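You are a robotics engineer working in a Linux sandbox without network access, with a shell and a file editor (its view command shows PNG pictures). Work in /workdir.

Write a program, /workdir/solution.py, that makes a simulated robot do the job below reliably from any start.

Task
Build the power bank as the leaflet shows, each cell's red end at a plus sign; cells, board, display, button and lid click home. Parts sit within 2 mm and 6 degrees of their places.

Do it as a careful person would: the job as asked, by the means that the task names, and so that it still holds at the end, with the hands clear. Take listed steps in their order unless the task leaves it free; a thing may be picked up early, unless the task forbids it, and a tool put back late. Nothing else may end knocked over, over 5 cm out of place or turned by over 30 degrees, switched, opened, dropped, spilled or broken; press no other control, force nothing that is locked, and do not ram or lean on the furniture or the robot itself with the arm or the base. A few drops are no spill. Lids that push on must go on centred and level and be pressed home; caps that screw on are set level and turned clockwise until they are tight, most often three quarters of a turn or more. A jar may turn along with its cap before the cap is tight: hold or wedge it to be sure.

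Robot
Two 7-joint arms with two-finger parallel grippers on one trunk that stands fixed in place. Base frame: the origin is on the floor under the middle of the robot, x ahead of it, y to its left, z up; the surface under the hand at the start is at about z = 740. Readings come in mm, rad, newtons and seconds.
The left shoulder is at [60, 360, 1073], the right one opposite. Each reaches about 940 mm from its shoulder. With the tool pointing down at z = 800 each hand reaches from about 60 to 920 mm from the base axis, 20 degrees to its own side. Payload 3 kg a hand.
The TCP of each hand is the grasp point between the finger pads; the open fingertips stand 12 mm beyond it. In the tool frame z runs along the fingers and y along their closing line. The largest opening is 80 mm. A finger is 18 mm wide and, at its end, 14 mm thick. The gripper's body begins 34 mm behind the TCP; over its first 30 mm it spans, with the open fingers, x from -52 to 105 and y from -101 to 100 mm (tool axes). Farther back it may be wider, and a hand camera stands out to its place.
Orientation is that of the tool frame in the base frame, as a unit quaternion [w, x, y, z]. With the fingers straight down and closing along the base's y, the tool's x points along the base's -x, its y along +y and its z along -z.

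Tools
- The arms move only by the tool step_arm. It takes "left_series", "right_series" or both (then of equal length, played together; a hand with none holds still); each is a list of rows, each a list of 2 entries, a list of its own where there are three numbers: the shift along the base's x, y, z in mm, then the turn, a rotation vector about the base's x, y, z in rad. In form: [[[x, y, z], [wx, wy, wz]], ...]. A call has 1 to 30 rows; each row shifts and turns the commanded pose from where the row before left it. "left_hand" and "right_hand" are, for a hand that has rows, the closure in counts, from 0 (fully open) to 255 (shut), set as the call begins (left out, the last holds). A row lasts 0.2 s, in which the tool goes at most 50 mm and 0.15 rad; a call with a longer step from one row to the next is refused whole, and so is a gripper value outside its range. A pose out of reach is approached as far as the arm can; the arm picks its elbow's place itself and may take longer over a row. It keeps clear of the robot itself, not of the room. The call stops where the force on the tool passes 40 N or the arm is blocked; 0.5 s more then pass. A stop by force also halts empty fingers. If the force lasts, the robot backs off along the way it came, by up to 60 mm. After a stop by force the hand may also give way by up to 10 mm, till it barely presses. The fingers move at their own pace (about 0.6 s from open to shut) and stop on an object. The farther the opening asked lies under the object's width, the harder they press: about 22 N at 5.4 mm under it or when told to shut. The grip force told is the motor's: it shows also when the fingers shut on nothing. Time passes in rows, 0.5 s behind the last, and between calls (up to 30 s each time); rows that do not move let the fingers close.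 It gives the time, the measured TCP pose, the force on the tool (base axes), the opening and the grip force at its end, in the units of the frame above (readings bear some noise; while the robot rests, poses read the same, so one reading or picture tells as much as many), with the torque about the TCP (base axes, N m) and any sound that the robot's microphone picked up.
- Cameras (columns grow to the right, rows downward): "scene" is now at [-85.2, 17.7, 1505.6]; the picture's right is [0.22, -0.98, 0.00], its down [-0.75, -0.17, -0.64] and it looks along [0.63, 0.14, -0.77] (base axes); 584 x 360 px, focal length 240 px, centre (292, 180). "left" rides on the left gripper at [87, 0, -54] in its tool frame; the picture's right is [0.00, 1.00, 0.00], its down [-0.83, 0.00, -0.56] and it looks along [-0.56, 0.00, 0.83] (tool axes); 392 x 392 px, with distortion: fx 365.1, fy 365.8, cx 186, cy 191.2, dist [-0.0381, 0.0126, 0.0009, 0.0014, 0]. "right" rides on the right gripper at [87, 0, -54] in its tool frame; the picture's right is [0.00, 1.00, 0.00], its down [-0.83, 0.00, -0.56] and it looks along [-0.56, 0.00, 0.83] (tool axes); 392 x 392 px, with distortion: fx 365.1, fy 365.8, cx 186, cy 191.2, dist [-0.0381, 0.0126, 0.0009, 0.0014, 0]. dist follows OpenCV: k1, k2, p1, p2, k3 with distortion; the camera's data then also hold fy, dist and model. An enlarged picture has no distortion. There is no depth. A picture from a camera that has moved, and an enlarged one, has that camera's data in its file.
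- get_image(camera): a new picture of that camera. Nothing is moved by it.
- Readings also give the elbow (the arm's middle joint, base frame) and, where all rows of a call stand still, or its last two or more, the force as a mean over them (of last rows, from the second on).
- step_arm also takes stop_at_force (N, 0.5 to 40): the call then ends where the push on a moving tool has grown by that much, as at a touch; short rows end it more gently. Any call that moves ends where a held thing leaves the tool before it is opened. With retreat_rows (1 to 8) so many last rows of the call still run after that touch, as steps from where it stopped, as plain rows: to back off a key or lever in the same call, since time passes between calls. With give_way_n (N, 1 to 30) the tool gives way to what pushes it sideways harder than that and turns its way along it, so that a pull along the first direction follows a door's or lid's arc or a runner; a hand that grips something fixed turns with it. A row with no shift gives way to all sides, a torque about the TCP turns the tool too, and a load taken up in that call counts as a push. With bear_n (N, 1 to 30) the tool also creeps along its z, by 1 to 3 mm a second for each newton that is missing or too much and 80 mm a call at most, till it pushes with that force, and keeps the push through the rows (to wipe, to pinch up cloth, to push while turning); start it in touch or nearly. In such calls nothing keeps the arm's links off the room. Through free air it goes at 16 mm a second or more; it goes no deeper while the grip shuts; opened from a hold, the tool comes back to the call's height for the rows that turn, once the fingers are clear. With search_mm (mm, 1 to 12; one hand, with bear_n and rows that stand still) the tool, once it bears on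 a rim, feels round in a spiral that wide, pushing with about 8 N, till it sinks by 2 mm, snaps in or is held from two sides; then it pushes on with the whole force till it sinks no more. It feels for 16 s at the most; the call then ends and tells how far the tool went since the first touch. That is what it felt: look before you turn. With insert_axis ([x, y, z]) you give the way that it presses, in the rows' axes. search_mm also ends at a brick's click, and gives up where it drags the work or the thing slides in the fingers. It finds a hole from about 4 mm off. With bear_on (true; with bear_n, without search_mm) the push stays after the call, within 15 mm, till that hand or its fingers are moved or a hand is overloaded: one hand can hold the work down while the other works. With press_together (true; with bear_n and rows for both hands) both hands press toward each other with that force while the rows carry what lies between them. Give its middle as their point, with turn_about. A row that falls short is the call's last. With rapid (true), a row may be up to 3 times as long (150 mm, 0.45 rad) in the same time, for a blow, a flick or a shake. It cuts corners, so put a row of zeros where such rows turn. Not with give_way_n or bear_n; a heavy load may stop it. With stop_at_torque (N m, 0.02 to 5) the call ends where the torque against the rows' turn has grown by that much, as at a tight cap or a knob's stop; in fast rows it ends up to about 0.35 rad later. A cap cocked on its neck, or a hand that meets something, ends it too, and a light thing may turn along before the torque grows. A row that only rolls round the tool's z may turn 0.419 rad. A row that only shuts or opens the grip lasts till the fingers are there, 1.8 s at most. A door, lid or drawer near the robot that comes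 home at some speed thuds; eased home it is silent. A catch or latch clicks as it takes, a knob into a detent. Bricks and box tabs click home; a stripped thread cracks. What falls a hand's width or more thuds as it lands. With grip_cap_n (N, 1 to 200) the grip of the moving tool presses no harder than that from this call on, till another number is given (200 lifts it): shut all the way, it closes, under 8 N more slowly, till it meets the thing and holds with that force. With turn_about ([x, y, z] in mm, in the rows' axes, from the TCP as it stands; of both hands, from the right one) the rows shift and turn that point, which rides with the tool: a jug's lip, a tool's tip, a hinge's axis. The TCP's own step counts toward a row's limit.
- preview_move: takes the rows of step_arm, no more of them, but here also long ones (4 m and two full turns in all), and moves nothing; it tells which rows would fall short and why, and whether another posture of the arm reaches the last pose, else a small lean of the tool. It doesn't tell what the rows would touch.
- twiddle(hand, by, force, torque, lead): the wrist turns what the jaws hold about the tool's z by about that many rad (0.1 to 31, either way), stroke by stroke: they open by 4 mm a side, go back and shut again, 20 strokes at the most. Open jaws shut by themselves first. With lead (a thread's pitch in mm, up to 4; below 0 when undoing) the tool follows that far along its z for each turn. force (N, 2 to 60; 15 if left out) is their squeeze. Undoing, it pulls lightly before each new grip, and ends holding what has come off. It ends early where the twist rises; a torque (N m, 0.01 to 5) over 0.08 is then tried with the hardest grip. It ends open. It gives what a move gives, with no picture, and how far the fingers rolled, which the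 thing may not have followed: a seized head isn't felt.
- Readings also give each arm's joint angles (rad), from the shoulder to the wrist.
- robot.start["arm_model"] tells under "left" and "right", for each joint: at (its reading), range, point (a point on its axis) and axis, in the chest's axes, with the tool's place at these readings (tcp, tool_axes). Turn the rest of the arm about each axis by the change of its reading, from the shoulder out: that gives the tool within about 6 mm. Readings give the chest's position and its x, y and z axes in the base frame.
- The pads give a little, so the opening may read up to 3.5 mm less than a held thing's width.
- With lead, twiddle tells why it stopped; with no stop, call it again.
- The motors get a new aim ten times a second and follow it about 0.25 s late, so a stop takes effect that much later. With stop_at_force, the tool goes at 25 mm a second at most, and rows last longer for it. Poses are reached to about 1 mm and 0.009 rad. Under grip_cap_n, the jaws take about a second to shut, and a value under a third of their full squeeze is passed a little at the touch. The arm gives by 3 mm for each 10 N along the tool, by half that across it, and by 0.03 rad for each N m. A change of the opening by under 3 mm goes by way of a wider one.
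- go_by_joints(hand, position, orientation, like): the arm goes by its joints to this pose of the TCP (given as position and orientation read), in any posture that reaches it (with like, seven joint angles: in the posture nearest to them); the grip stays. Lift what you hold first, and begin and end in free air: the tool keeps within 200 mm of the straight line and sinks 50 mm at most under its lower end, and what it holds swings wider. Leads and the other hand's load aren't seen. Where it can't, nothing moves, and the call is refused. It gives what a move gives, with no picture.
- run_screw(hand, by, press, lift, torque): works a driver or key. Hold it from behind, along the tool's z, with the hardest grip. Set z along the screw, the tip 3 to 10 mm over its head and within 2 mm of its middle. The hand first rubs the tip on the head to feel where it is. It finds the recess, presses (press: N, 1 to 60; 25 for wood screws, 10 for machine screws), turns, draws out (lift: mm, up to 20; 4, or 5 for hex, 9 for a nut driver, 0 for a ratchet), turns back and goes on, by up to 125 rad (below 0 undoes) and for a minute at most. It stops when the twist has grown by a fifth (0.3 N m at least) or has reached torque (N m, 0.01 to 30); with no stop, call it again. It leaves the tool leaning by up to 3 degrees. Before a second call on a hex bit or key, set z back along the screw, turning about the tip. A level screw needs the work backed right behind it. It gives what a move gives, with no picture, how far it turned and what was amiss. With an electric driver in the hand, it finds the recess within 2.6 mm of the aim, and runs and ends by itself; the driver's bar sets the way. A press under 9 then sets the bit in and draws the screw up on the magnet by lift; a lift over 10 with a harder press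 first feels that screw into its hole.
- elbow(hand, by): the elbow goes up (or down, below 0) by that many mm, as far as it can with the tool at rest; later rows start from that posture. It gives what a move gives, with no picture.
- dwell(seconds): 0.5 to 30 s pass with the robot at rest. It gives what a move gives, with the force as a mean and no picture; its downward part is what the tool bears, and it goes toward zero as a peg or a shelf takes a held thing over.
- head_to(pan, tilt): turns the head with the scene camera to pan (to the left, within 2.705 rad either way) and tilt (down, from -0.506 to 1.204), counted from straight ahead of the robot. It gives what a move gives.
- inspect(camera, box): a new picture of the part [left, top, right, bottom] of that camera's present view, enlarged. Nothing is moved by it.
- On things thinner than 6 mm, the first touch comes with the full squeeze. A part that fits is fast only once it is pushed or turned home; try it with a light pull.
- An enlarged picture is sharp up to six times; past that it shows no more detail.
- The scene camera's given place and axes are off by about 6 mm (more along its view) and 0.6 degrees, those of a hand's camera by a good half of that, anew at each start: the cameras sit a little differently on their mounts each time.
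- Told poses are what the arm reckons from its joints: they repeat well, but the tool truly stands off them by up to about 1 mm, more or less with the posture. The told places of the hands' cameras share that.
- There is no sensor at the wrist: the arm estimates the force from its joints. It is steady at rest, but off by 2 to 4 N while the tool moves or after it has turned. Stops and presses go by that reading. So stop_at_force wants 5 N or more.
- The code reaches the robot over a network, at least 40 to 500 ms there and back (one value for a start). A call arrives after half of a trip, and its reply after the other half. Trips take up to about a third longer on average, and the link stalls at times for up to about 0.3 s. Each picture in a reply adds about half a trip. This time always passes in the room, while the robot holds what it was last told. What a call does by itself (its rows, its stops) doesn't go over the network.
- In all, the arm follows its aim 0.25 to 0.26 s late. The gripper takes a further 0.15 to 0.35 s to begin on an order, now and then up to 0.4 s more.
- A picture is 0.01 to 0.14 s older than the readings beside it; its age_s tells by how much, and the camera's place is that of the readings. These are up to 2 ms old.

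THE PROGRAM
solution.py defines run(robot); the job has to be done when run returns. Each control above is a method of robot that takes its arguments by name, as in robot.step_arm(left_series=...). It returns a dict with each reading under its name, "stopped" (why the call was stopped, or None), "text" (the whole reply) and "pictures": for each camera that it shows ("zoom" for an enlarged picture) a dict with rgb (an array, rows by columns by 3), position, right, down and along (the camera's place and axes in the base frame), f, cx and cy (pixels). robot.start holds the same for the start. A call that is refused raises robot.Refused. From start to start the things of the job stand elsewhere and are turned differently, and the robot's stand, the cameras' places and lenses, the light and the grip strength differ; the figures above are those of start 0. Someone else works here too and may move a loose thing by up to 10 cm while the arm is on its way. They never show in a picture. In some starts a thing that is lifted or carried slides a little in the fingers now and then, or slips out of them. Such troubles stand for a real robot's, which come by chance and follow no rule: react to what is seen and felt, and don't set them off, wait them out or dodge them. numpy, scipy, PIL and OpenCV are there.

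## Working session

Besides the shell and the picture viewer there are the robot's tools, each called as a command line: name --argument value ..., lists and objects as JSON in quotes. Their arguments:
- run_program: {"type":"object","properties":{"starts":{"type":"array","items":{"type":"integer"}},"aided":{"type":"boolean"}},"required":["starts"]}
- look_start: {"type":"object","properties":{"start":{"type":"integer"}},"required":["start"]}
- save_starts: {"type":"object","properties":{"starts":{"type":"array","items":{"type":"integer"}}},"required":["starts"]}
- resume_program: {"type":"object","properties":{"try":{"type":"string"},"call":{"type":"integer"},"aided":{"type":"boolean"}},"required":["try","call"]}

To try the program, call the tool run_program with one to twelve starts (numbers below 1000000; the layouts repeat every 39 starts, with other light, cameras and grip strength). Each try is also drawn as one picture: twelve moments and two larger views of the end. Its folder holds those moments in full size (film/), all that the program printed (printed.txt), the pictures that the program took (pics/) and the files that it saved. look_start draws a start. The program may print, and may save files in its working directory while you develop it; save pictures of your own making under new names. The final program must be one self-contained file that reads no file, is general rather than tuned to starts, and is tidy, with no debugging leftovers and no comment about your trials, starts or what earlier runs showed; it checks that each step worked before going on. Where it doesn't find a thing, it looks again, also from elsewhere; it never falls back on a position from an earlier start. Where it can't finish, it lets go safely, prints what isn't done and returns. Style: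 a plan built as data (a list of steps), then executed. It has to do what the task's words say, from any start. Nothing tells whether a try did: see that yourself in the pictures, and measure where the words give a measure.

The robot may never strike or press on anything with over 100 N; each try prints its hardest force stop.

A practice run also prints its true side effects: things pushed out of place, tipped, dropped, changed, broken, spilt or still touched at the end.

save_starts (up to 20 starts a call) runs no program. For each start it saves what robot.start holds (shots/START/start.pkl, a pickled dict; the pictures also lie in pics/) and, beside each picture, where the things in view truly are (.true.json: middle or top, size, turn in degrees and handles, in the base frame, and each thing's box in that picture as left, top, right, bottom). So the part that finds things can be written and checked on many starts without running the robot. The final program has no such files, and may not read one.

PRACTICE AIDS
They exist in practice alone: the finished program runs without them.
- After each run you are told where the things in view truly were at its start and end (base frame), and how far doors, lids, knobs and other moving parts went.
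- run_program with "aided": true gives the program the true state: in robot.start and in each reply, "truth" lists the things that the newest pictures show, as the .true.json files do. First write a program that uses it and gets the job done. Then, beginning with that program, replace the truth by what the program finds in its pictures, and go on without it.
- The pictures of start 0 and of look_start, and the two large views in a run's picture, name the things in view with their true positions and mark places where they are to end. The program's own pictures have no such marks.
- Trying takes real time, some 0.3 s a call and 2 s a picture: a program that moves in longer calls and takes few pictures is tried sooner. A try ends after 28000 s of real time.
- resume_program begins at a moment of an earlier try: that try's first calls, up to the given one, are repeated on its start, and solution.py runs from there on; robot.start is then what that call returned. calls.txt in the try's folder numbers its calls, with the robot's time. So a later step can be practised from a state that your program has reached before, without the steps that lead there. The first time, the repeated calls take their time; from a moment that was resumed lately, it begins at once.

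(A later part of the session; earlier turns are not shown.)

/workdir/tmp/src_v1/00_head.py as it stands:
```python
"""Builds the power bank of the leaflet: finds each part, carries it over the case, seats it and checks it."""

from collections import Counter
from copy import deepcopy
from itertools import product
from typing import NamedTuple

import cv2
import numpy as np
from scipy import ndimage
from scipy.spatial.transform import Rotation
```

```bash
cd /workdir; wc -l src/*.py; ls dev; ls runs | tail -20
```

```text
   13 src/00_head.py
  381 src/10_core.py
  171 src/20_shapes.py
  200 src/25_finding.py
  163 src/30_hand.py
  110 src/40_plan.py
  190 src/50_scene.py
  407 src/60_builder.py
 1635 total
ba.py
ba0.py
build.sh
colstat.py
crops.py
debug.py
dettest.py
ed.py
exp1.py
exp2.py
exp3.py
exp4.py
exp5.py
geo.py
layouts.py
lib.py
logview.py
paint_try.py
plantest.py
pshapes.py
refine.py
show.py
sv.py
tones.py
tr.sh
xlib.py
016_start34
016_start4
016_start8
017_start8
018_start8
019_start8
020_start28
021_start10
021_start12
021_start14
021_start16
021_start18
021_start23
021_start29
021_start32
021_start34
021_start35
021_start5
021_start8
022_start18
```

```bash
cd /workdir; cat src/00_head.py src/30_hand.py src/40_plan.py
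```

```text
"""Builds the power bank of the leaflet: finds each part, carries it over the case, seats it and checks it."""

import re
from collections import Counter
from contextlib import suppress
from copy import deepcopy
from itertools import cycle, islice, product, takewhile
from typing import NamedTuple

import cv2
import numpy as np
from scipy import ndimage
from scipy.spatial.transform import Rotation
# ---------------------------------------------------------------- the hands

FINGERS_DOWN = np.diag([-1.0, 1.0, -1.0])
CAMERA_MOUNT = pose(np.array([[0, -0.82687, -0.56239], [1, 0, 0], [0, -0.56239, 0.82687]]), (86.5, 0, -53.1))
FINGERTIP = 12.0
WIDEST = 80.0
STILL = [[0.0, 0.0, 0.0], [0.0, 0.0, 0.0]]

FINGER_POINTS = np.r_[lattice([(-6, 6), (0, 14.3), (12, 12)], 2.5),
                      [(k * x, y, z) for k in SIDES for x, z in ((8, 10.8), (9, 8), (9, 2), (9, -5)) for y in np.linspace(0, 14.3, 7)],
                      lattice([(-11, 11), (22, 22), (-30, -5.5)], 8)]
BODY_POINTS = np.r_[lattice([(-20, 20), (-101, 101), (-34, -34)], 13), lattice([(-20, 20), (-101, 101), (-100, -100)], 50),
                    lattice([(-52, -52), (-17, 17), (-84, -43)], 20), lattice([(-44, 44), (-44, 44), (-200, -105)], 90),
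                    [(x, y, z) for x, z in ((94, -48), (111, -72), (92, -85), (75, -61)) for y in (-21, 0, 21)]]


def gripper_points(opening):
    """Points on the outside of the gripper, in the tool frame."""
    finger = FINGER_POINTS + [0, opening / 2, 0]
    return np.r_[finger, finger * [1, -1, 1], BODY_POINTS]


def tool_pose(p, heading, lean=(0, 0, 0)):
    """The tool at p, fingers down; at heading 0 its camera is on the robot's side."""
    return pose(turn(lean) @ about_z(heading) @ FINGERS_DOWN, p)


def heading_and_lean(T):
    axis = np.cross(-UP, T[:3, 2])
    lean = unit(axis) * np.arctan2(np.linalg.norm(axis), -T[2, 2])
    return yaw_of(turn(-lean) @ T[:3, :3] @ FINGERS_DOWN), lean


class Hand:
    """One arm with its gripper and camera. Poses are in the frame in which its camera is told."""

    REACH, MOST_TWIST = 795.0, 158.0

    def __init__(self, robot, name):
        self.robot, self.name = robot, name
        self.side = 1 if name == "left" else -1
        self.shoulder = np.array([60.0, 360.0 * self.side, 1073.0])
        self.parking = np.array([270.0, 400.0 * self.side, 950.0])
        self.reading = robot.start
        self.lens = robot.start["pictures"][name]
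        self.offset = np.zeros(3)
        self.correction = None
        self.aim = self.T
        self.heard = set()

    def read(self, what):
        return np.array(self.reading[f"{self.name}_{what}"], float)

    @property
    def T(self):
        w, x, y, z = self.read("orientation")
        return pose(Rotation.from_quat([x, y, z, w]).as_matrix(), self.read("position") + self.offset)

    @property
    def opening(self):
        return float(self.read("gripper_width"))

    def bearing(self, p):
        return np.degrees(np.arctan2(p[1] - self.shoulder[1], p[0] - self.shoulder[0]))

    def span(self, p):
        return np.linalg.norm(p[:2] - self.shoulder[:2])

    def clearance(self, p):
        """How much nearer than at these points the tool could come to the other hand's parking place."""
        return np.linalg.norm(p[..., :2] - self.parking[:2] * [1, -1], axis=-1) - 270

    def twist(self, T):
        """Degrees that the wrist is turned from the middle of its range at this pose."""
        return wrap(heading_and_lean(T)[0] - self.bearing(T[:3, 3]) + 45 * self.side)

    def strain(self, T):
        """How near this pose comes to the ends of the arm's reach and twist, and to the other hand; infinite beyond them."""
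        outward = T[:2, 2] @ unit(T[:2, 3] - self.shoulder[:2])
        spare = self.REACH + min(outward * 140, outward * 230) - self.span(T[:3, 3])
        twist = abs(self.twist(T)) / self.MOST_TWIST
        apart = self.clearance(T[:3, 3])
        return np.exp(-spare / 15) + twist ** 4 + np.exp(-apart / 40) * 5 if min(spare, 1 - twist, apart) > 0 else np.inf

    def play(self, rows, opening=None, **options):
        """Plays rows and returns whether they ran to their end."""
        if opening is not None:
            options[f"{self.name}_hand"] = int(np.clip(round(255 * (1 - opening / WIDEST)), 0, 255))
        for start in range(0, len(rows), 30):
            self.reading = self.robot.step_arm(**{f"{self.name}_series": rows[start:start + 30]}, **options)
            self.heard |= set(re.findall(r"\b(?:snap|pop)\b", self.reading["text"]))
            if self.reading["stopped"]:
                self.aim = self.T
                return False
        return True

    def rows_to(self, goal, start, stride, swing=7.0):
        """Rows along a straight line, the wrist turning the way that keeps it within its range."""
        (heading, lean), (goal_heading, goal_lean) = heading_and_lean(start), heading_and_lean(goal)
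        roll = self.twist(goal) - self.twist(start) + self.bearing(goal[:3, 3]) - self.bearing(start[:3, 3])
        way = goal[:3, 3] - start[:3, 3]
        arc = abs(roll) + np.degrees(np.linalg.norm(goal_lean - lean))
        count = int(max(np.linalg.norm(way) / stride, arc / swing)) + 1
        weights = np.r_[0.5, np.ones(count - 1), 0.5] if count > 2 else np.ones(count)
        shares = np.r_[0, np.cumsum(weights)] / weights.sum()
        stops = [tool_pose(start[:3, 3] + s * way, heading + s * roll, lean + s * (goal_lean - lean)) for s in shares]
        return [[(b[:3, 3] - a[:3, 3]).tolist(), rotvec(b[:3, :3] @ a[:3, :3].T).tolist()] for a, b in zip(stops, stops[1:])]

    def move(self, *goals, stride=40.0, rest=4, **options):
        """Goes through these poses and returns whether nothing stopped the arm."""
        rows = []
        for goal in goals:
            rows, self.aim = rows + self.rows_to(goal, self.aim, stride), goal
        if not self.play(rows + [STILL] * rest, **options):
            return False
        if rest >= 4 and "stop_at_force" not in options:
            miss = self.T[:3, 3] - self.aim[:3, 3]
            far = np.linalg.norm(miss) > 4 or angle_between(self.T, self.aim) > 2
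            self.aim = self.T if far else shifted(self.aim, 0.3 * miss)
        return True

    def slide(self, to, **options):
        """Moves the TCP to this point and leaves the tool turned as it is."""
        return self.move(pose(self.aim[:3, :3], to), **options)

    def rise(self, by, **options):
        return self.slide(self.aim[:3, 3] + by * UP, **{"stride": 12.0, **options})

    def set_opening(self, opening):
        self.play([STILL] * 5, opening=opening)

    def look(self, points=None, border=0.0):
        """A picture from the hand's camera, enlarged to these points and a border in mm around them."""
        correction = np.eye(4) if self.correction is None else self.correction
        height, width = self.lens["rgb"].shape[:2]
        box = np.array([0, 0, width, height])
        if points is not None:
            q = apply(inverse(self.T @ CAMERA_MOUNT @ correction), points)
            q[:, 2] = np.maximum(q[:, 2], 30)
            pixels = np.array([self.lens["cx"], self.lens["cy"]]) + self.lens["f"] * q[:, :2] / q[:, 2:]
            pad = border * self.lens["f"] / q[:, 2:]
            low, high = np.maximum((pixels - pad).min(0), 0), np.minimum((pixels + pad).max(0), box[2:])
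            side = np.clip((high - low).max(), width / 6, min(width, height))
            corner = np.clip((low + high - side) / 2, 0, box[2:] - side)
            box = np.r_[corner, corner + side]
        picture = self.robot.inspect(camera=self.name, box=[int(round(v)) for v in box])["pictures"]["zoom"]
        view = View(picture, correction)
        view.tool = view.told @ inverse(CAMERA_MOUNT)
        view.hiders = [(finger_shape(self.opening), view.tool)]
        change = view.tool[:3, 3] - self.T[:3, 3]
        self.offset, self.aim = self.offset + change, shifted(self.aim, change)
        return view

    def calibrate(self):
        """Finds how the camera truly sits on its mount, from where it sees the fingers."""
        self.set_opening(30)
        view = self.look(apply(self.T, [(9, -30, -6), (9, 30, 12)]), 8)
        fingers, view.hiders = finger_shape(self.opening), []
        found = fit(fingers, view.tool, view, doubt(3.5, (0, 0, 0.3), view.tool))
        found = fit(fingers, found.T, view, doubt(0.7, (0, 0, 0.3), view.tool))
        if found.support > 0.5:
            self.correction = inverse(view.told) @ view.tool @ inverse(found.T) @ view.T
        self.set_opening(WIDEST)
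# ---------------------------------------------------------------- the parts, and the plan

class Grip(NamedTuple):
    G: np.ndarray           # the tool's pose in the part's frame
    width: float
    cost: float


def grips(points, headings, width, leans=(0,), cost=0.0):
    """Grips with the fingertips' ends at these points, the tool leaning about its closing line."""
    found = []
    for point, heading, lean in product(points, headings, np.radians(leans)):
        R = about_z(heading) @ FINGERS_DOWN @ turn([0, lean, 0])
        pad = np.add(point, (4 + 5 * abs(np.sin(lean))) * UP)
        found.append(Grip(pose(R, pad - 8 * R[:, 2]), width, cost + 3 * abs(lean)))
    return found


def hooks(shape):
    """Places for the shut fingers behind each side of a part, to pull it toward the hand's camera."""
    corners, found = shape.corners(), []
    for heading, lean in product(range(0, 360, 90), (0, -15, -28)):
        behind = about_z(heading)[:, 0]
        gap = (corners @ behind).max() + 13 - 20 * np.tan(np.radians(lean))
        found += grips([gap * behind + (corners[:, 2].min() + 3) * UP], (heading,), 0.0, (lean,))
    return found


class Kind:
    """A kind of part: its looks, the grips that set it in, and more grips that only move it about."""

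    def __init__(self, name, shape, turns, setting, moving=(), round_about=None):
        self.name, self.shape, self.round_about = name, shape, round_about
        self.turns = [flat(0, 0, 0, degrees) for degrees in turns]
        self.setting, self.moving, self.hooks = setting, [*setting, *moving], hooks(shape)
        self.pattern = Pattern(shape, np.eye(4))
        self.size = self.pattern.size

    def middle(self, T):
        return apply(T, self.shape.middle())

    def corners(self, T):
        return apply(T, self.shape.corners())

    def tidy(self, T):
        """The same place, a round cell rolled so that its y is level."""
        if self.round_about != 0:
            return T
        across = unit(np.cross(UP, T[:3, 0]))
        return pose(np.c_[T[:3, 0], across, np.cross(T[:3, 0], across)], T[:3, 3])

    def degrees_between(self, A, B):
        """How far two poses of this part are turned apart, of all turns that show."""
        if self.round_about is None:
            return min(angle_between(A, B @ turned) for turned in self.turns)
        return np.degrees(np.arccos(np.clip(A[:3, self.round_about] @ B[:3, self.round_about], -1, 1)))


ACROSS, ALONG, ROUND = (0, 180), (90, 270), range(0, 360, 30)
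LEANS = (-28, -20, -10, 0, 10, 20, 28)


def plate(name, shape):
    return Kind(name, shape, (0, 180), grips([(0, 0, 10.5)], ACROSS, 40.6),
                grips([(0, 0, 10.5)], ACROSS, 40.6, LEANS) + grips([(0, 0, 10.5)], ALONG, 4.4, LEANS, 1))


CASE = Kind("case", case_shape(), (0,), [], grips([(x, 0, 2.0) for x in (-15, -45, 30)], ACROSS, 48.6, LEANS)
            + grips([(x, k * CHANNEL, 7.5) for x in (54.8, -84) for k in SIDES], ALONG, 2.0, LEANS, 4))
BRIDGE, TORCH, PORT = plate("contact bridge", bridge_shape()), plate("torch plate", torch_shape()), plate("port plate", port_shape())
CELL = Kind("cell", cell_shape(), (0,), grips([(0, 0, 3.5)], ALONG, 65.0) + grips([(0, 0, 5.0)], ALONG, 65.0, cost=8),
            grips([(x, 0, -4.5) for x in (-20, 0, 20)], ACROSS, 18.3, LEANS, 0.5) + grips([(0, 0, -1.0)], ALONG, 65.0, LEANS), round_about=0)
BOARD = Kind("charging board", board_shape(), (0,), grips([(-3.6, 0.5, 5.8)], ACROSS, 35.0),
             grips([(-3.6, 0.5, 3.0)], ACROSS, 35.0, LEANS) + grips([(0.4, 6, 3.0)], ALONG, 25.0, LEANS, 0.5))
DISPLAY = Kind("display", display_shape(), (0, 180), grips([(0, 0, 2.0)], ACROSS, 21.0) + grips([(0, 0, 3.0)], ACROSS, 21.0, cost=8),
               grips([(0, 0, 1.5)], ACROSS, 21.0, LEANS) + grips([(0, 0, 1.5)], ALONG, 13.9, LEANS, 0.5))
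BUTTON = Kind("button", button_shape(), range(0, 360, 90), grips([(0, 0, 5.0)], ROUND, 10.4),
              grips([(0, 0, 3.0)], ROUND, 10.4, LEANS), round_about=2)
LID = Kind("lid", lid_shape(), (0,), grips([(55, 0, 5.0)], (180,), 48.3) + grips([(-55, 0, 5.0)], (0,), 48.3, cost=0.5),
           grips([(x, 0, 3.0) for x in (-55, 0, 55)], ACROSS, 48.3, LEANS, 0.5))
KINDS = (CASE, LID, CELL, PORT, BOARD, BRIDGE, TORCH, DISPLAY, BUTTON)


class Step(NamedTuple):
    title: str
    kind: Kind
    home: tuple             # the part's place in the case's frame
    rests: float            # how far over that place it comes to rest before it is pressed
    presses: list           # where on the part the shut fingers press it home
    forces: tuple           # newtons for each try at that; 0 is for creeping down only till it clicks
    clicks: bool = True
    peek: float = 0.0       # how far a long part is held aside, for the camera to see the case under it


FIRM, LIGHT, GENTLE = (14, 25), (7,), (0, 10, 20)
ON_CELL = [(0, 0, CELL_RADIUS)]
BOARD_EDGE = (85, 0, 12.7)
PLAN = [
    Step("contact bridge", BRIDGE, (-14.6, 0, 1.8), 0, [(0, 0, 16.15)], LIGHT, clicks=False),
    Step("first far cell", CELL, (-49.7, CHANNEL, 10.75), 5.5, ON_CELL, FIRM),
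    Step("second far cell", CELL, (-49.7, -CHANNEL, 10.75), 5.5, ON_CELL, FIRM),
    Step("first near cell", CELL, (20.7, CHANNEL, 10.75), 5.5, ON_CELL, FIRM),
    Step("second near cell", CELL, (20.7, -CHANNEL, 10.75), 5.5, ON_CELL, FIRM),
    Step("charging board", BOARD, (69.8, 0, 6.05), 1, [(SOCKET[0], 8, 11.1)], FIRM),
    Step("display", DISPLAY, (66.35, 6.0, 15.3), 1, [(0, 0, 5.0)], GENTLE),
    Step("button", BUTTON, (66.35, SWITCH[1], 15.35), 1, [(0, 0, 9.7)], GENTLE),
    Step("torch plate", TORCH, (-88, 0, 1.8), 0, [(0, 0, 18.05)], LIGHT, clicks=False),
    Step("port plate", PORT, (88, 0, 1.8), 0, [(0, 0, 18.05)], LIGHT, clicks=False),
    Step("lid", LID, (0, 0, 10.6), 0, [(0, 0, 13.5), (45, 0, 13.5), (-60, 0, 13.5)], FIRM, peek=30.0),
]
```

```bash
cd /workdir; cat src/50_scene.py
```

```text
# ---------------------------------------------------------------- what is known of the table

class Choice(NamedTuple):
    """A way to take a part and where to bring it."""
    cost: float
    hand: Hand
    grip: Grip
    opening: float
    goal: np.ndarray


NO_WAY = Choice(np.inf, None, None, 0.0, None)


class Scene:
    """Where the case and the loose parts were seen, what the case holds, and what a hand can do there."""

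    def __init__(self, hands):
        self.hands = hands
        self.bench = None
        self.case = None
        self.assembly = CASE.shape
        self.loose = Counter([CASE, *(step.kind for step in PLAN)])
        self.seen = {kind: [] for kind in KINDS}
        self.seated = []
        self.failed = []

    def shape_of(self, kind):
        return self.assembly if kind is CASE else kind.shape

    def seat(self, step):
        self.assembly = self.assembly.with_part(step.kind.shape, pose(p=step.home))
        self.seated.append(step)
        self.loose[step.kind] -= 1
        self.forget(step.kind, self.case @ pose(p=step.home))
        self.failed = []
        CASE.pattern = Pattern(self.assembly, np.eye(4))

    def note(self, view):
        """Takes over what a wide view shows, in place of what was seen there before."""
        self.bench.note(view)
        for kind in KINDS:
            count = self.loose[kind]
            new = [s for s in kind.pattern.find(view, self.bench, count + 2) if s.support > 0.3] if count else []
            old = [s for s in self.seen[kind] if not view.shows(kind.corners(s.T))]
            self.seen[kind] = []
            for sighting in sorted(new + old, key=lambda s: -s.support):
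                if all(distance(sighting.T, s.T) > np.clip(0.25 * kind.size, 15, 40) for s in self.seen[kind]):
                    self.seen[kind].append(sighting)
            if kind in (CASE, CELL, PORT):
                for sighting in new[:count]:
                    if sighting.support > 0.5:
                        strike_out(view, self.shape_of(kind), sighting.T)
            if kind is CASE and self.case is not None:
                strike_out(view, self.assembly, self.case)

    def forget(self, kind, T):
        self.seen[kind] = [s for s in self.seen[kind] if distance(s.T, T) > np.clip(0.25 * kind.size, 17, 40)]

    def on_case(self, kind, T):
        """Whether a loose part at this pose lies in or on the case."""
        return self.case is not None and (np.abs(apply(inverse(self.case), kind.middle(T))[:2]) < (95, 25)).all()

    def hiders(self, kind, T):
        return [(self.assembly, self.case)] if kind is not CASE and self.on_case(kind, T) else []

    def surroundings(self, step):
        """Corners of the stretch of the case that a step's part goes into."""
        half = max(np.ptp(step.kind.shape.corners()[:, 0]) / 2 + 8, 25)
        xs = np.clip(step.home[0] + np.array([-half, half]), -92, 92)
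        return apply(self.case, list(product(xs, (-25, 25), (0, 20))))

    def things(self, but, at):
        """Shapes and poses of all that lies about, without the part of this kind at this pose."""
        found = [] if but is CASE or self.case is None else [(self.assembly, self.case)]
        for kind in KINDS[1:]:
            others = [s for s in self.seen[kind] if kind is not but or distance(s.T, at) > 17]
            found += [(kind.shape, s.T) for s in others[:self.loose[kind] - (kind is but)] if s.support > 0.4]
        return found

    def crowding(self, points, things):
        """A cost for how near these points come to things on their way down; infinite for table and wall."""
        if points[:, 2].min() < TABLE + 0.5 or self.bench.wall_gap(points).min() < 8:
            return np.inf
        low = points[points[:, 2] < TABLE + 45]
        for margin, cost in ((0.3, 30.0), (2.5, 4.0), (5.0, 1.0)):
            if any(covers(shape, T, low, margin) for shape, T in things):
                return cost
        return 0.0

    def effort(self, hand, T, opening, things):
        """A cost for bringing this hand's tool to this pose."""
        strain = hand.strain(T)
        if strain == np.inf:
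            return strain
        again = sum(h is hand and np.linalg.norm((T - F)[:2, 3]) < 8 and angle_between(T, F) < 12 for h, F in self.failed)
        return strain + 6 * again + self.crowding(apply(T, gripper_points(opening)), things)

    def takings(self, kind, P, some_grips):
        """The ways to take the part at P with one of these grips, the cheapest first."""
        things, found = self.things(kind, P), []
        for grip, (spare, cost) in product(some_grips, ((13, 0), (7, 1.5))):
            opening = min(grip.width + spare, WIDEST)
            if not covers(self.shape_of(kind), np.eye(4), apply(grip.G, gripper_points(opening)), 0.3):
                found += [Choice(cost + grip.cost + self.effort(hand, P @ grip.G, opening, things), hand, grip, opening, None)
                          for hand in self.hands]
        return sorted((c for c in found if c.cost < np.inf), key=lambda c: c.cost)

    def cheapest(self, takings, goals, things):
        """The best of these takings with the best of these goals, each of which comes with a cost."""
        best = NO_WAY
        for taking, (goal, cost) in product(takings, goals):
            if taking.cost + cost < best.cost:
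                cost += taking.cost + self.effort(taking.hand, goal @ taking.grip.G, taking.grip.width + 6, things)
                best = min(best, taking._replace(cost=cost, goal=goal), key=lambda c: c.cost)
        return best

    def direct(self, step, P):
        """The best way to take the part at P straight to its place in the case."""
        goals = [(self.case @ pose(p=step.home) @ turned, 0) for turned in step.kind.turns]
        things = [thing for thing in self.things(step.kind, P) if thing[0] is not self.assembly]
        return self.cheapest(self.takings(step.kind, P, step.kind.setting), goals, things)

    def awkwardness(self, kind, places, P):
        """What it costs to have the part that now lies at P at each of these places, and the room round it there."""
        half = np.ptp(kind.shape.corners(), axis=0) / 2
        ground = spread_out(lattice([(-half[0], half[0]), (-half[1], half[1]), (0, 0)], 17), places)
        taken = [apply(T, shape.corners()) for shape, T in self.things(kind, P)]
        room = self.bench.room_at(ground, taken, [kind.corners(P)] * (kind in (CASE, LID))).min(1)
        ends = spread_out(np.outer(SIDES, [half[0], 0, 0]), places)
        beyond = np.array([np.linalg.norm(ends[..., :2] - h.shoulder[:2], axis=2).max(1) - h.REACH + 20 for h in self.hands])
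        cost = np.clip(beyond / 5 + 1, 0, 4).sum(0) + np.clip(beyond.min(0) / 2, 0, None)
        cost += sum(np.clip(4 - h.clearance(ends).min(1) / 20, 0, 4) for h in self.hands)
        cost += np.clip(115 - self.bench.wall_gap(ends).min(1), 0, None) / 3 + np.clip(26 - room, 0, None) / 5
        return cost, room

    def spots(self, kind, P, count):
        """Some handy places on the bare mat for the part at P, as poses with their costs."""
        places = np.array(list(product(np.arange(self.bench.front + 20, 800, 14), np.arange(-300, 400, 14), [TABLE], range(0, 180, 15))))
        cost, room = self.awkwardness(kind, places, P)
        places, cost = places[room > 6], (cost + np.linalg.norm(places[:, :2] - P[:2, 3], axis=1) / 300)[room > 6]
        best = kind.pattern.apart(places, -cost, count, 40)
        goals = [(flat(*places[k]) @ flat(0, 0, 0, half) @ kind.pattern.rest, cost[k]) for k in best for half in (0, 180)]
        return [(T, cost + abs(wrap(yaw_of(T) - yaw_of(P))) / 180) for T, cost in goals]

    def unhandiness(self, kind, T, P):
        return self.awkwardness(kind, np.array([[*kind.middle(T)[:2], TABLE, yaw_of(T)]]), P)[0][0]

    def case_move(self):
        """The best way to a place where the case is handier for both hands."""
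        now = self.unhandiness(CASE, self.case, self.case)
        goals = [(T, cost) for T, cost in self.spots(CASE, self.case, 10) if cost < now - 0.5]
        return self.cheapest(self.takings(CASE, self.case, CASE.moving), goals, self.things(CASE, self.case))

    def pull(self, kind, P):
        """The best way to draw a part that no grip can take toward the robot."""
        things, found = self.things(kind, P), [NO_WAY]
        for hand, hook in product(self.hands, kind.hooks):
            tool = P @ hook.G
            way = unit(tool[:3, 0] * [1, 1, 0])
            if way[0] < -0.5:
                goal = shifted(P, 40 * way)
                cost = hook.cost + self.effort(hand, tool, 0, things) + self.unhandiness(kind, goal, P) / 4 + 4 * (1 + way[0])
                found.append(Choice(cost, hand, hook, 0.0, goal))
        return min(found, key=lambda c: c.cost)

    def detour(self, step, P):
        """The best way to a place from which the part at P can go straight into the case."""
        goals = [(T, cost + self.direct(step, T).cost) for T, cost in self.spots(step.kind, P, 6)]
        return self.cheapest(self.takings(step.kind, P, step.kind.moving), goals, self.things(step.kind, P))

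    def resting_places(self, hand, held):
        """Where a held part can be set down: where it lay, unless that was on the case, or on the bare mat."""
        kind, things = held.kind, self.things(held.kind, held.origin)
        goals = [(T, cost + self.effort(hand, T @ held.grip.G, held.grip.width + 6, things)) for T, cost in self.spots(kind, held.origin, 6)]
        free = [T for T, cost in sorted(goals, key=lambda goal: goal[1]) if cost < np.inf]
        return free[:3] if self.on_case(kind, held.origin) else [held.origin, *free[:2]]

    def release_height(self, step, tool, width):
        """The least height over its place at which a part can be let go, the fingers clear of the case."""
        points = apply(tool, np.r_[gripper_points(width), gripper_points(width + 7)])
        heights = max(step.rests, 1) + np.arange(0, 6, 0.25)
        return next((h for h in heights if not covers(self.assembly, self.case, points + h * UP, 0.9)), None)


def covers(shape, T, points, margin):
    """Whether any of these points lies within or under a thing, grown by the margin."""
    points = apply(inverse(T), points)
    points = points[(np.abs(points - shape.middle()) < np.ptp(shape.corners(), axis=0) / 2 + 15).all(1)]
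    return len(points) > 0 and shape.hides(points, 1e5 * T[2, :3], margin).any()
```

```bash
cd /workdir; cat src/60_builder.py
```

```text
# ---------------------------------------------------------------- doing the work

class Mishap(Exception):
    """Something went otherwise than planned; the builder looks again and tries anew."""


class Held(NamedTuple):
    kind: Kind
    grip: Grip
    origin: np.ndarray
    inside: np.ndarray      # the part's pose in the tool frame


class Offset(NamedTuple):
    """How a part lies off its place: mm beside and over it, and degrees turned."""
    beside: float
    over: float
    turned: float
    support: float

    def within(self, beside, over, turned):
        return self.support > 0.4 and self.beside < beside and self.over < over and self.turned < turned


class Builder:
    TRIES = 7
    CARRY = TABLE + 36.0
    HOVER = 28.0
    STATIONS = {"right": [(x, -60) for x in (380, 540, 700)] + [(x, -290) for x in (700, 540, 380)],
                "left": [(x, 170) for x in (380, 540, 700)] + [(x, 400) for x in (700, 540, 380)]}

    def __init__(self, robot):
        self.hands = [Hand(robot, "right"), Hand(robot, "left")]
        self.hand = self.hands[1]
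        self.scene = Scene(self.hands)
        self.held = None
        self.aside = 0.0
        self.popped = False

    # ---- moving

    def travel(self, goal, **options):
        """Up, across and down to the goal, keeping away from the leaflets."""
        hand, bench = self.hand, self.scene.bench
        outline = gripper_points(WIDEST)
        if self.held:
            outline = np.r_[outline, self.held.kind.corners(self.held.inside)]
        ends = [shifted(T, max(0, self.CARRY - apply(T, outline)[:, 2].min()) * UP) for T in (hand.aim, goal)]
        way = [ends[0], ends[1], goal]
        if bench:
            radius = np.linalg.norm(outline[:, :2], axis=1).max()
            limit = bench.nearest_foot(ends[0][1, 3], ends[1][1, 3], radius) - radius
            if angle_between(*ends) > 8 or distance(*ends) > 150:
                way[1:1] = [shifted(T, [min(0, limit - T[0, 3]), 0, 0]) for T in ends]
        way = [b for a, b in zip([hand.aim] + way, way) if distance(a, b) > 0.1 or angle_between(a, b) > 0.1]
        if not hand.move(*way, **options):
            raise Mishap(f"the {hand.name} hand stopped on its way: {hand.reading['stopped']}")
        if options.get("rest", 4) and (distance(hand.T, goal) > 6 or angle_between(hand.T, goal) > 4):
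            self.scene.failed.append((hand, goal))
            raise Mishap(f"the {hand.name} hand falls short")

    def park(self):
        self.travel(tool_pose(self.hand.parking, 0), opening=WIDEST)

    def use(self, hand):
        if hand is not self.hand:
            self.park()
            self.hand = hand

    # ---- looking

    def survey(self, heading=0.0):
        """Looks over the whole table with both hands."""
        views = []
        for hand in sorted(self.hands, key=lambda h: h is self.hand):
            self.use(hand)
            for x, y in self.STATIONS[hand.name]:
                if not hand.move(tool_pose((x, y, 937), heading), opening=WIDEST):
                    raise Mishap("the arm was stopped while looking round")
                if hand.correction is None:
                    hand.calibrate()
                views.append(read_colours(hand.look()))
        self.scene.bench = Bench(views)
        self.scene.seen = {kind: [] for kind in KINDS}
        for view in views:
            self.scene.note(view)

    def overlook(self, point, aside=0.0):
        """Brings a camera over this point, a hand's length away, and notes what lies there."""
        self.use(min(self.hands, key=lambda h: h.span(point) - 80 * (h is self.hand and h.span(point) < 780)))
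        hand = self.hand
        heading = 0.6 * hand.bearing(point) + aside
        place = np.r_[point[:2], TABLE + 140] - about_z(heading) @ [45, 0, 0]
        place[:2] -= unit(place[:2] - hand.shoulder[:2]) * max(0, hand.span(place) - 770)
        place[0] = min(place[0], self.scene.bench.nearest_foot(place[1], place[1], 110) - 45)
        self.travel(tool_pose(place, heading), opening=WIDEST)
        view = read_colours(hand.look())
        self.scene.note(view)
        return view

    def confirm(self, kind, sighting):
        """The exact pose of a sighting, if an enlarged picture shows that kind's edges there."""
        shape, guess = self.scene.shape_of(kind), sighting.T
        view = self.hand.look(kind.corners(guess), 9)
        guesses = [guess, guess @ flat(0, 0, 0, 180)] if kind in (CASE, LID) else [guess]
        others, fits = self.scene.hiders(kind, guess), []
        for T, tilt in product(guesses, (0.5, 4)):
            found = fit(shape, T, view, view.doubt(T, 1.5 + 0.012 * kind.size, 7, (tilt, tilt, min(250 / kind.size, 7))), others)
            fits.append((fit(shape, kind.tidy(found.T), view, view.doubt(found.T, 0.7, 3, (tilt / 2, tilt / 2, 2)), others), tilt))
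        found = max(fits, key=lambda f: f[0].support - 0.02 * f[1])[0]
        sure = found.support > 0.45 and found.support * sighting.support > 0.25
        return Fit(kind.tidy(found.T), sighting.support) if sure else None

    def locate(self, kind, cost=lambda T: 0):
        """Finds a part of this kind, a cheap one if there are several; looks round anew and from other sides if need be."""
        scene = self.scene
        for again, aside in enumerate((self.aside, 35, -35)):
            if again:
                self.survey(aside / 2)
            dismissed = []
            for _ in range(4):
                sightings = [s for s in scene.seen[kind] if all(distance(s.T, T) > 20 for T in dismissed)]
                if not sightings:
                    break
                guess = max(sightings, key=lambda s: min(s.support, 0.7) - 0.01 * cost(s.T))
                wide = self.overlook(kind.middle(guess.T), aside)
                near = [s for s in scene.seen[kind] if wide.shows(kind.corners(s.T))]
                for sighting in sorted(near, key=lambda s: distance(s.T, guess.T) / 100 - s.support)[:2]:
                    found = self.confirm(kind, sighting)
                    scene.forget(kind, sighting.T)
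                    if found:
                        scene.seen[kind].insert(0, found)
                        return found.T
                    dismissed.append(sighting.T)
                if not near:
                    dismissed.append(guess.T)
        raise Mishap(f"no {kind.name} is to be seen")

    def see_case(self, view, others=()):
        """Takes the case's pose anew from a close view; returns whether it shows there."""
        scene = self.scene
        for size in (1.5, 4.5):
            found = fit(scene.assembly, scene.case, view, doubt((size, size, 1.2), (0.1, 0.1, 0.6 * size)), others)
            if found.support > 0.48:
                scene.case = found.T
                return True
        return False

    def see_held(self, view):
        """Takes the held part's pose in the fingers anew from a close view."""
        kind, guess = self.held.kind, view.tool @ self.held.inside
        for size in (1, 3):
            swing = min(6.0, 300 / kind.size)
            found = fit(kind.shape, guess, view, doubt(np.array([1.2, 0.3, 1.2]) * size, np.array([0.7, swing, 0.7]) * size, view.tool))
            if found.support > 0.5:
                self.held = self.held._replace(inside=inverse(view.tool) @ kind.tidy(found.T))
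                return found.T
        raise Mishap(f"the {kind.name} does not show between the fingers")

    # ---- handling

    def pick(self, kind, P, choice):
        """Looks at the part once more from close by, takes it and lifts it."""
        self.use(choice.hand)
        hand, grip, shape = self.hand, choice.grip, self.scene.shape_of(kind)
        self.travel(shifted(P @ grip.G, 30 * UP), opening=choice.opening)
        view = hand.look(kind.corners(P), 8)
        unsure = doubt((1.5, 1.5, 2), (1.5, 2.5 if kind.size < 100 else 1, min(2, 100 / kind.size)), P)
        found = max((fit(shape, P, view, unsure * size, self.scene.hiders(kind, P)) for size in (1, 2.5)), key=lambda f: f.support)
        if found.support < 0.48:
            raise Mishap(f"the {kind.name} is not where it was")
        P = kind.tidy(found.T)
        tool = P @ grip.G
        self.scene.failed.append((hand, tool))
        hand.move(shifted(tool, 22 * UP), stride=10, rest=1)
        if not hand.move(tool, stride=4, stop_at_force=9):
            hand.rise(30)
            raise Mishap(f"the fingers met something on their way to the {kind.name}")
        hand.set_opening(0)
        if not -4.5 < hand.opening - grip.width < 2.5:
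            hand.set_opening(choice.opening)
            hand.rise(30)
            raise Mishap(f"the fingers did not close on the {kind.name} as they should")
        self.scene.failed.pop()
        self.scene.forget(kind, P)
        self.held = Held(kind, grip, P, inverse(hand.T) @ P)
        hand.rise(20, stride=8, rest=0)

    def carry(self, goal):
        """Brings the held part to this pose."""
        self.travel(goal @ inverse(self.held.inside), stride=30)
        if self.hand.opening < 0.5 * self.held.grip.width - 1.2:
            raise Mishap(f"the {self.held.kind.name} left the fingers")

    def lower(self, goal):
        """Lowers the held part to this pose without turning it; returns the height that it stopped short by."""
        hand, kind = self.hand, self.held.kind
        end = kind.middle(goal) - (hand.T @ self.held.inside)[:3, :3] @ kind.shape.middle() - hand.T[:3, :3] @ self.held.inside[:3, 3]
        if hand.slide(end + 8 * UP, stride=3, rest=2, stop_at_force=7):
            hand.slide(end, stride=1.5, stop_at_force=7)
        return hand.T[2, 3] - end[2]

    def let_go(self, place):
        self.hand.set_opening(min(self.held.grip.width + 6, WIDEST))
        self.scene.seen[self.held.kind].insert(0, Fit(place, 1.0))
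        self.held = None
        self.hand.rise(28)

    def put_down(self, goal):
        """Sets the held part on the table at this pose."""
        self.carry(shifted(goal, 25 * UP))
        self.lower(goal)
        self.let_go(goal)

    def pull(self, kind, P, choice):
        """Sets the shut fingers behind a part and draws it along the table."""
        if choice.cost == np.inf:
            raise Mishap(f"no hand can reach the {kind.name}")
        self.use(choice.hand)
        hand, tool = self.hand, P @ choice.grip.G
        self.travel(shifted(tool, 25 * UP), opening=0)
        if hand.move(tool, stride=3, stop_at_force=7):
            hand.move(choice.goal @ choice.grip.G, stride=3, stop_at_force=9)
            hand.slide(hand.aim[:3, 3] + 4 * unit(P[:3, 3] - choice.goal[:3, 3]), rest=1)
        else:
            self.scene.failed.append((hand, tool))
        hand.rise(30)

    def align(self, step, goal_in_case, beyond):
        """Holds the part over its place, as the camera shows both."""
        hand, scene, kind = self.hand, self.scene, step.kind
        lift = self.HOVER - kind.corners(goal_in_case)[:, 2].min()
        for _ in range(3):
            hover = shifted(scene.case @ goal_in_case, lift * UP)
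            aside = -step.peek * (hover @ inverse(self.held.inside))[:3, 0]
            self.carry(shifted(hover, aside))
            view = hand.look(np.r_[kind.corners(hand.T @ self.held.inside), scene.surroundings(step)], 12)
            part = self.see_held(view)
            if not self.see_case(view, [(kind.shape, part)]):
                scene.case = None
                raise Mishap("the case is not where it was")
            wanted = shifted(scene.case @ goal_in_case, lift * UP)
            if distance(shifted(wanted, aside), part) < 3 and angle_between(wanted, part) < 3:
                break
        hand.move(shifted(wanted, -beyond * hand.aim[:3, 0]) @ inverse(self.held.inside), stride=8)

    def set_in(self, step, goal_in_case):
        """Lowers the held part into its place and lets it go; tries a little before and beyond it where it lands on a rim."""
        hand, scene = self.hand, self.scene
        for beyond in (0, 0, 0.8, -0.8):
            self.align(step, goal_in_case, beyond)
            goal = scene.case @ goal_in_case
            height = scene.release_height(step, goal @ inverse(self.held.inside), self.held.grip.width)
            if height is None:
                break
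            if self.lower(shifted(goal, height * UP - beyond * hand.aim[:3, 0])) < 1.5 or "snap" in hand.heard:
                return self.let_go(goal)
            hand.rise(15)
        scene.failed.append((hand, hand.aim))
        raise Mishap(f"the {step.kind.name} does not go into its place")

    def offset_of(self, step, goal_in_case, height):
        """How the part lies off its place, as a close picture shows it."""
        scene, kind = self.scene, step.kind
        view = self.hand.look(scene.surroundings(step), 8)
        guess = shifted(scene.case @ goal_in_case, height * UP)
        found = fit(kind.shape, guess, view, doubt((1, 1, 1.5), min(3, 200 / kind.size)), [(scene.assembly, scene.case)])
        self.see_case(view, [(kind.shape, found.T)])
        part = inverse(scene.case) @ found.T
        shift = kind.middle(part) - kind.middle(goal_in_case)
        return Offset(np.linalg.norm(shift[:2]), shift[2], kind.degrees_between(part, goal_in_case), found.support)

    def press(self, points, force):
        """Presses on these points of the case's frame with shut fingers, and comes back."""
        hand, start = self.hand, self.hand.aim
        hand.set_opening(0)
        for end in apply(self.scene.case, points) + FINGERTIP * UP:
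            hand.slide(end + 11 * UP, stride=15, rest=1)
            if force:
                hand.slide(end - (4 + 0.3 * force) * UP, stride=1.5, stop_at_force=force)
            elif hand.slide(end + 4 * UP, stride=1.5, stop_at_force=6):
                for height in np.arange(3.5, -2.5, -0.5):
                    if "snap" not in hand.heard:
                        hand.slide(end + height * UP, rest=2)
            hand.slide(end + 14 * UP, stride=8, rest=0)
        hand.move(start, stride=10, opening=50)
        self.popped |= "pop" in hand.heard

    def finish(self, step, goal_in_case):
        """Presses the part home, till it has clicked if it is one that clicks, and sees that it sits in its place."""
        hand, name = self.hand, step.kind.name
        offset = self.offset_of(step, goal_in_case, step.rests)
        if "snap" not in hand.heard and not offset.within(3, step.rests + 4, 12):
            raise Mishap(f"the {name} lies askew")
        if step.clicks or not offset.within(1.8, 1.5, 5):
            for force in step.forces:
                self.press(np.add(step.presses, step.home), force)
                if "snap" in hand.heard:
                    break
            offset = self.offset_of(step, goal_in_case, 0)
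        if step.clicks and "snap" not in hand.heard:
            raise Mishap(f"the {name} does not click home")
        if not (offset.within(3, 4, 6) or offset.support < 0.6 if step.clicks else offset.within(1.8, 1.8, 5.5)):
            raise Mishap(f"the {name} does not sit in its place")

    def refasten(self):
        """Presses on the charging board's edge, since a push on what sits on the board can pop it loose."""
        scene = self.scene
        tools = [scene.case @ tool_pose(np.add(BOARD_EDGE, 48 * UP), heading) for heading in ACROSS]
        hand, tool = min(product(self.hands, tools), key=lambda way: scene.effort(*way, 50, []))
        self.use(hand)
        self.travel(tool, opening=50)
        if not self.see_case(hand.look(apply(scene.case, lattice([(40, 92), (-25, 25), (0, 20)], 60)), 8)):
            scene.case = None
            raise Mishap("the case is not where it was")
        hand.heard, self.popped = set(), False
        self.press([BOARD_EDGE], 12)

    # ---- the plan

    def shift(self, kind, P, choice):
        """Brings a part elsewhere on the table as chosen, or else pulls it nearer."""
        if choice.cost < np.inf:
            self.pick(kind, P, choice)
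            self.put_down(choice.goal)
        else:
            self.pull(kind, P, self.scene.pull(kind, P))

    def settle_case(self):
        """Finds the case and, if it lies awkwardly, moves it to where the hands can work on it."""
        scene = self.scene
        for _ in range(4):
            scene.case = self.locate(CASE)
            now = scene.unhandiness(CASE, scene.case, scene.case)
            choice = scene.case_move() if now > 2.5 else NO_WAY
            if choice.cost > 25 and now < 15:
                return
            P, scene.case = scene.case, None
            self.shift(CASE, P, choice)
        raise Mishap("the case cannot be brought within reach")

    def fetch(self, step):
        """Finds a part for this step, and a way to bring it straight to its place; moves it first if there is none."""
        scene, kind = self.scene, step.kind
        for _ in range(4):
            P = self.locate(kind, lambda T: -9 if scene.on_case(kind, T) else min(scene.direct(step, T).cost, 9))
            direct = scene.direct(step, P)
            detour = scene.detour(step, P) if direct.cost > 9 else NO_WAY
            if direct.cost < detour.cost + 9:
                return P, direct
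            self.shift(kind, P, detour)
        raise Mishap(f"no hand can bring the {kind.name} to the case")

    def do(self, step):
        """One try at what is left to do of a step."""
        scene = self.scene
        if scene.bench is None:
            self.survey()
        if scene.case is None:
            self.settle_case()
        if step not in scene.seated:
            P, choice = self.fetch(step)
            goal_in_case = inverse(scene.case) @ choice.goal
            self.pick(step.kind, P, choice)
            self.hand.heard = set()
            self.set_in(step, goal_in_case)
            self.finish(step, goal_in_case)
            scene.seat(step)
        if self.popped and step.forces is GENTLE:
            self.refasten()

    def recover(self):
        """Frees the hand after a mishap. What it still holds is set down; after a loss the table is looked over anew."""
        hand = self.hand
        if self.held is None:
            return
        for goal in self.scene.resting_places(hand, self.held):
            if hand.opening > 1.5:
                with suppress(Mishap):
                    return self.put_down(goal)
        if hand.opening > 1.5:
            hand.slide(np.r_[hand.aim[:2, 3], TABLE + FINGERTIP + 2], stride=4, stop_at_force=7)
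        self.let_go(hand.T @ self.held.inside)
        self.scene.bench = None

    def carry_out(self, step):
        """Tries a step several times, looking from another side each time; returns whether it is done."""
        for self.aside in islice(cycle((0, 30, -30, 55, -55)), self.TRIES):
            try:
                self.do(step)
                return True
            except Mishap as mishap:
                print(f"{step.title}: {mishap}")
                self.recover()
        return False

    def build(self):
        """Works through the plan and clears the hands; returns the steps that are not done."""
        done = len(list(takewhile(self.carry_out, PLAN)))
        with suppress(Mishap):
            self.park()
        return PLAN[done:]


def run(robot):
    left = Builder(robot).build()
    print("Not done: " + ", ".join(step.title for step in left) if left else "The power bank is built.")
```

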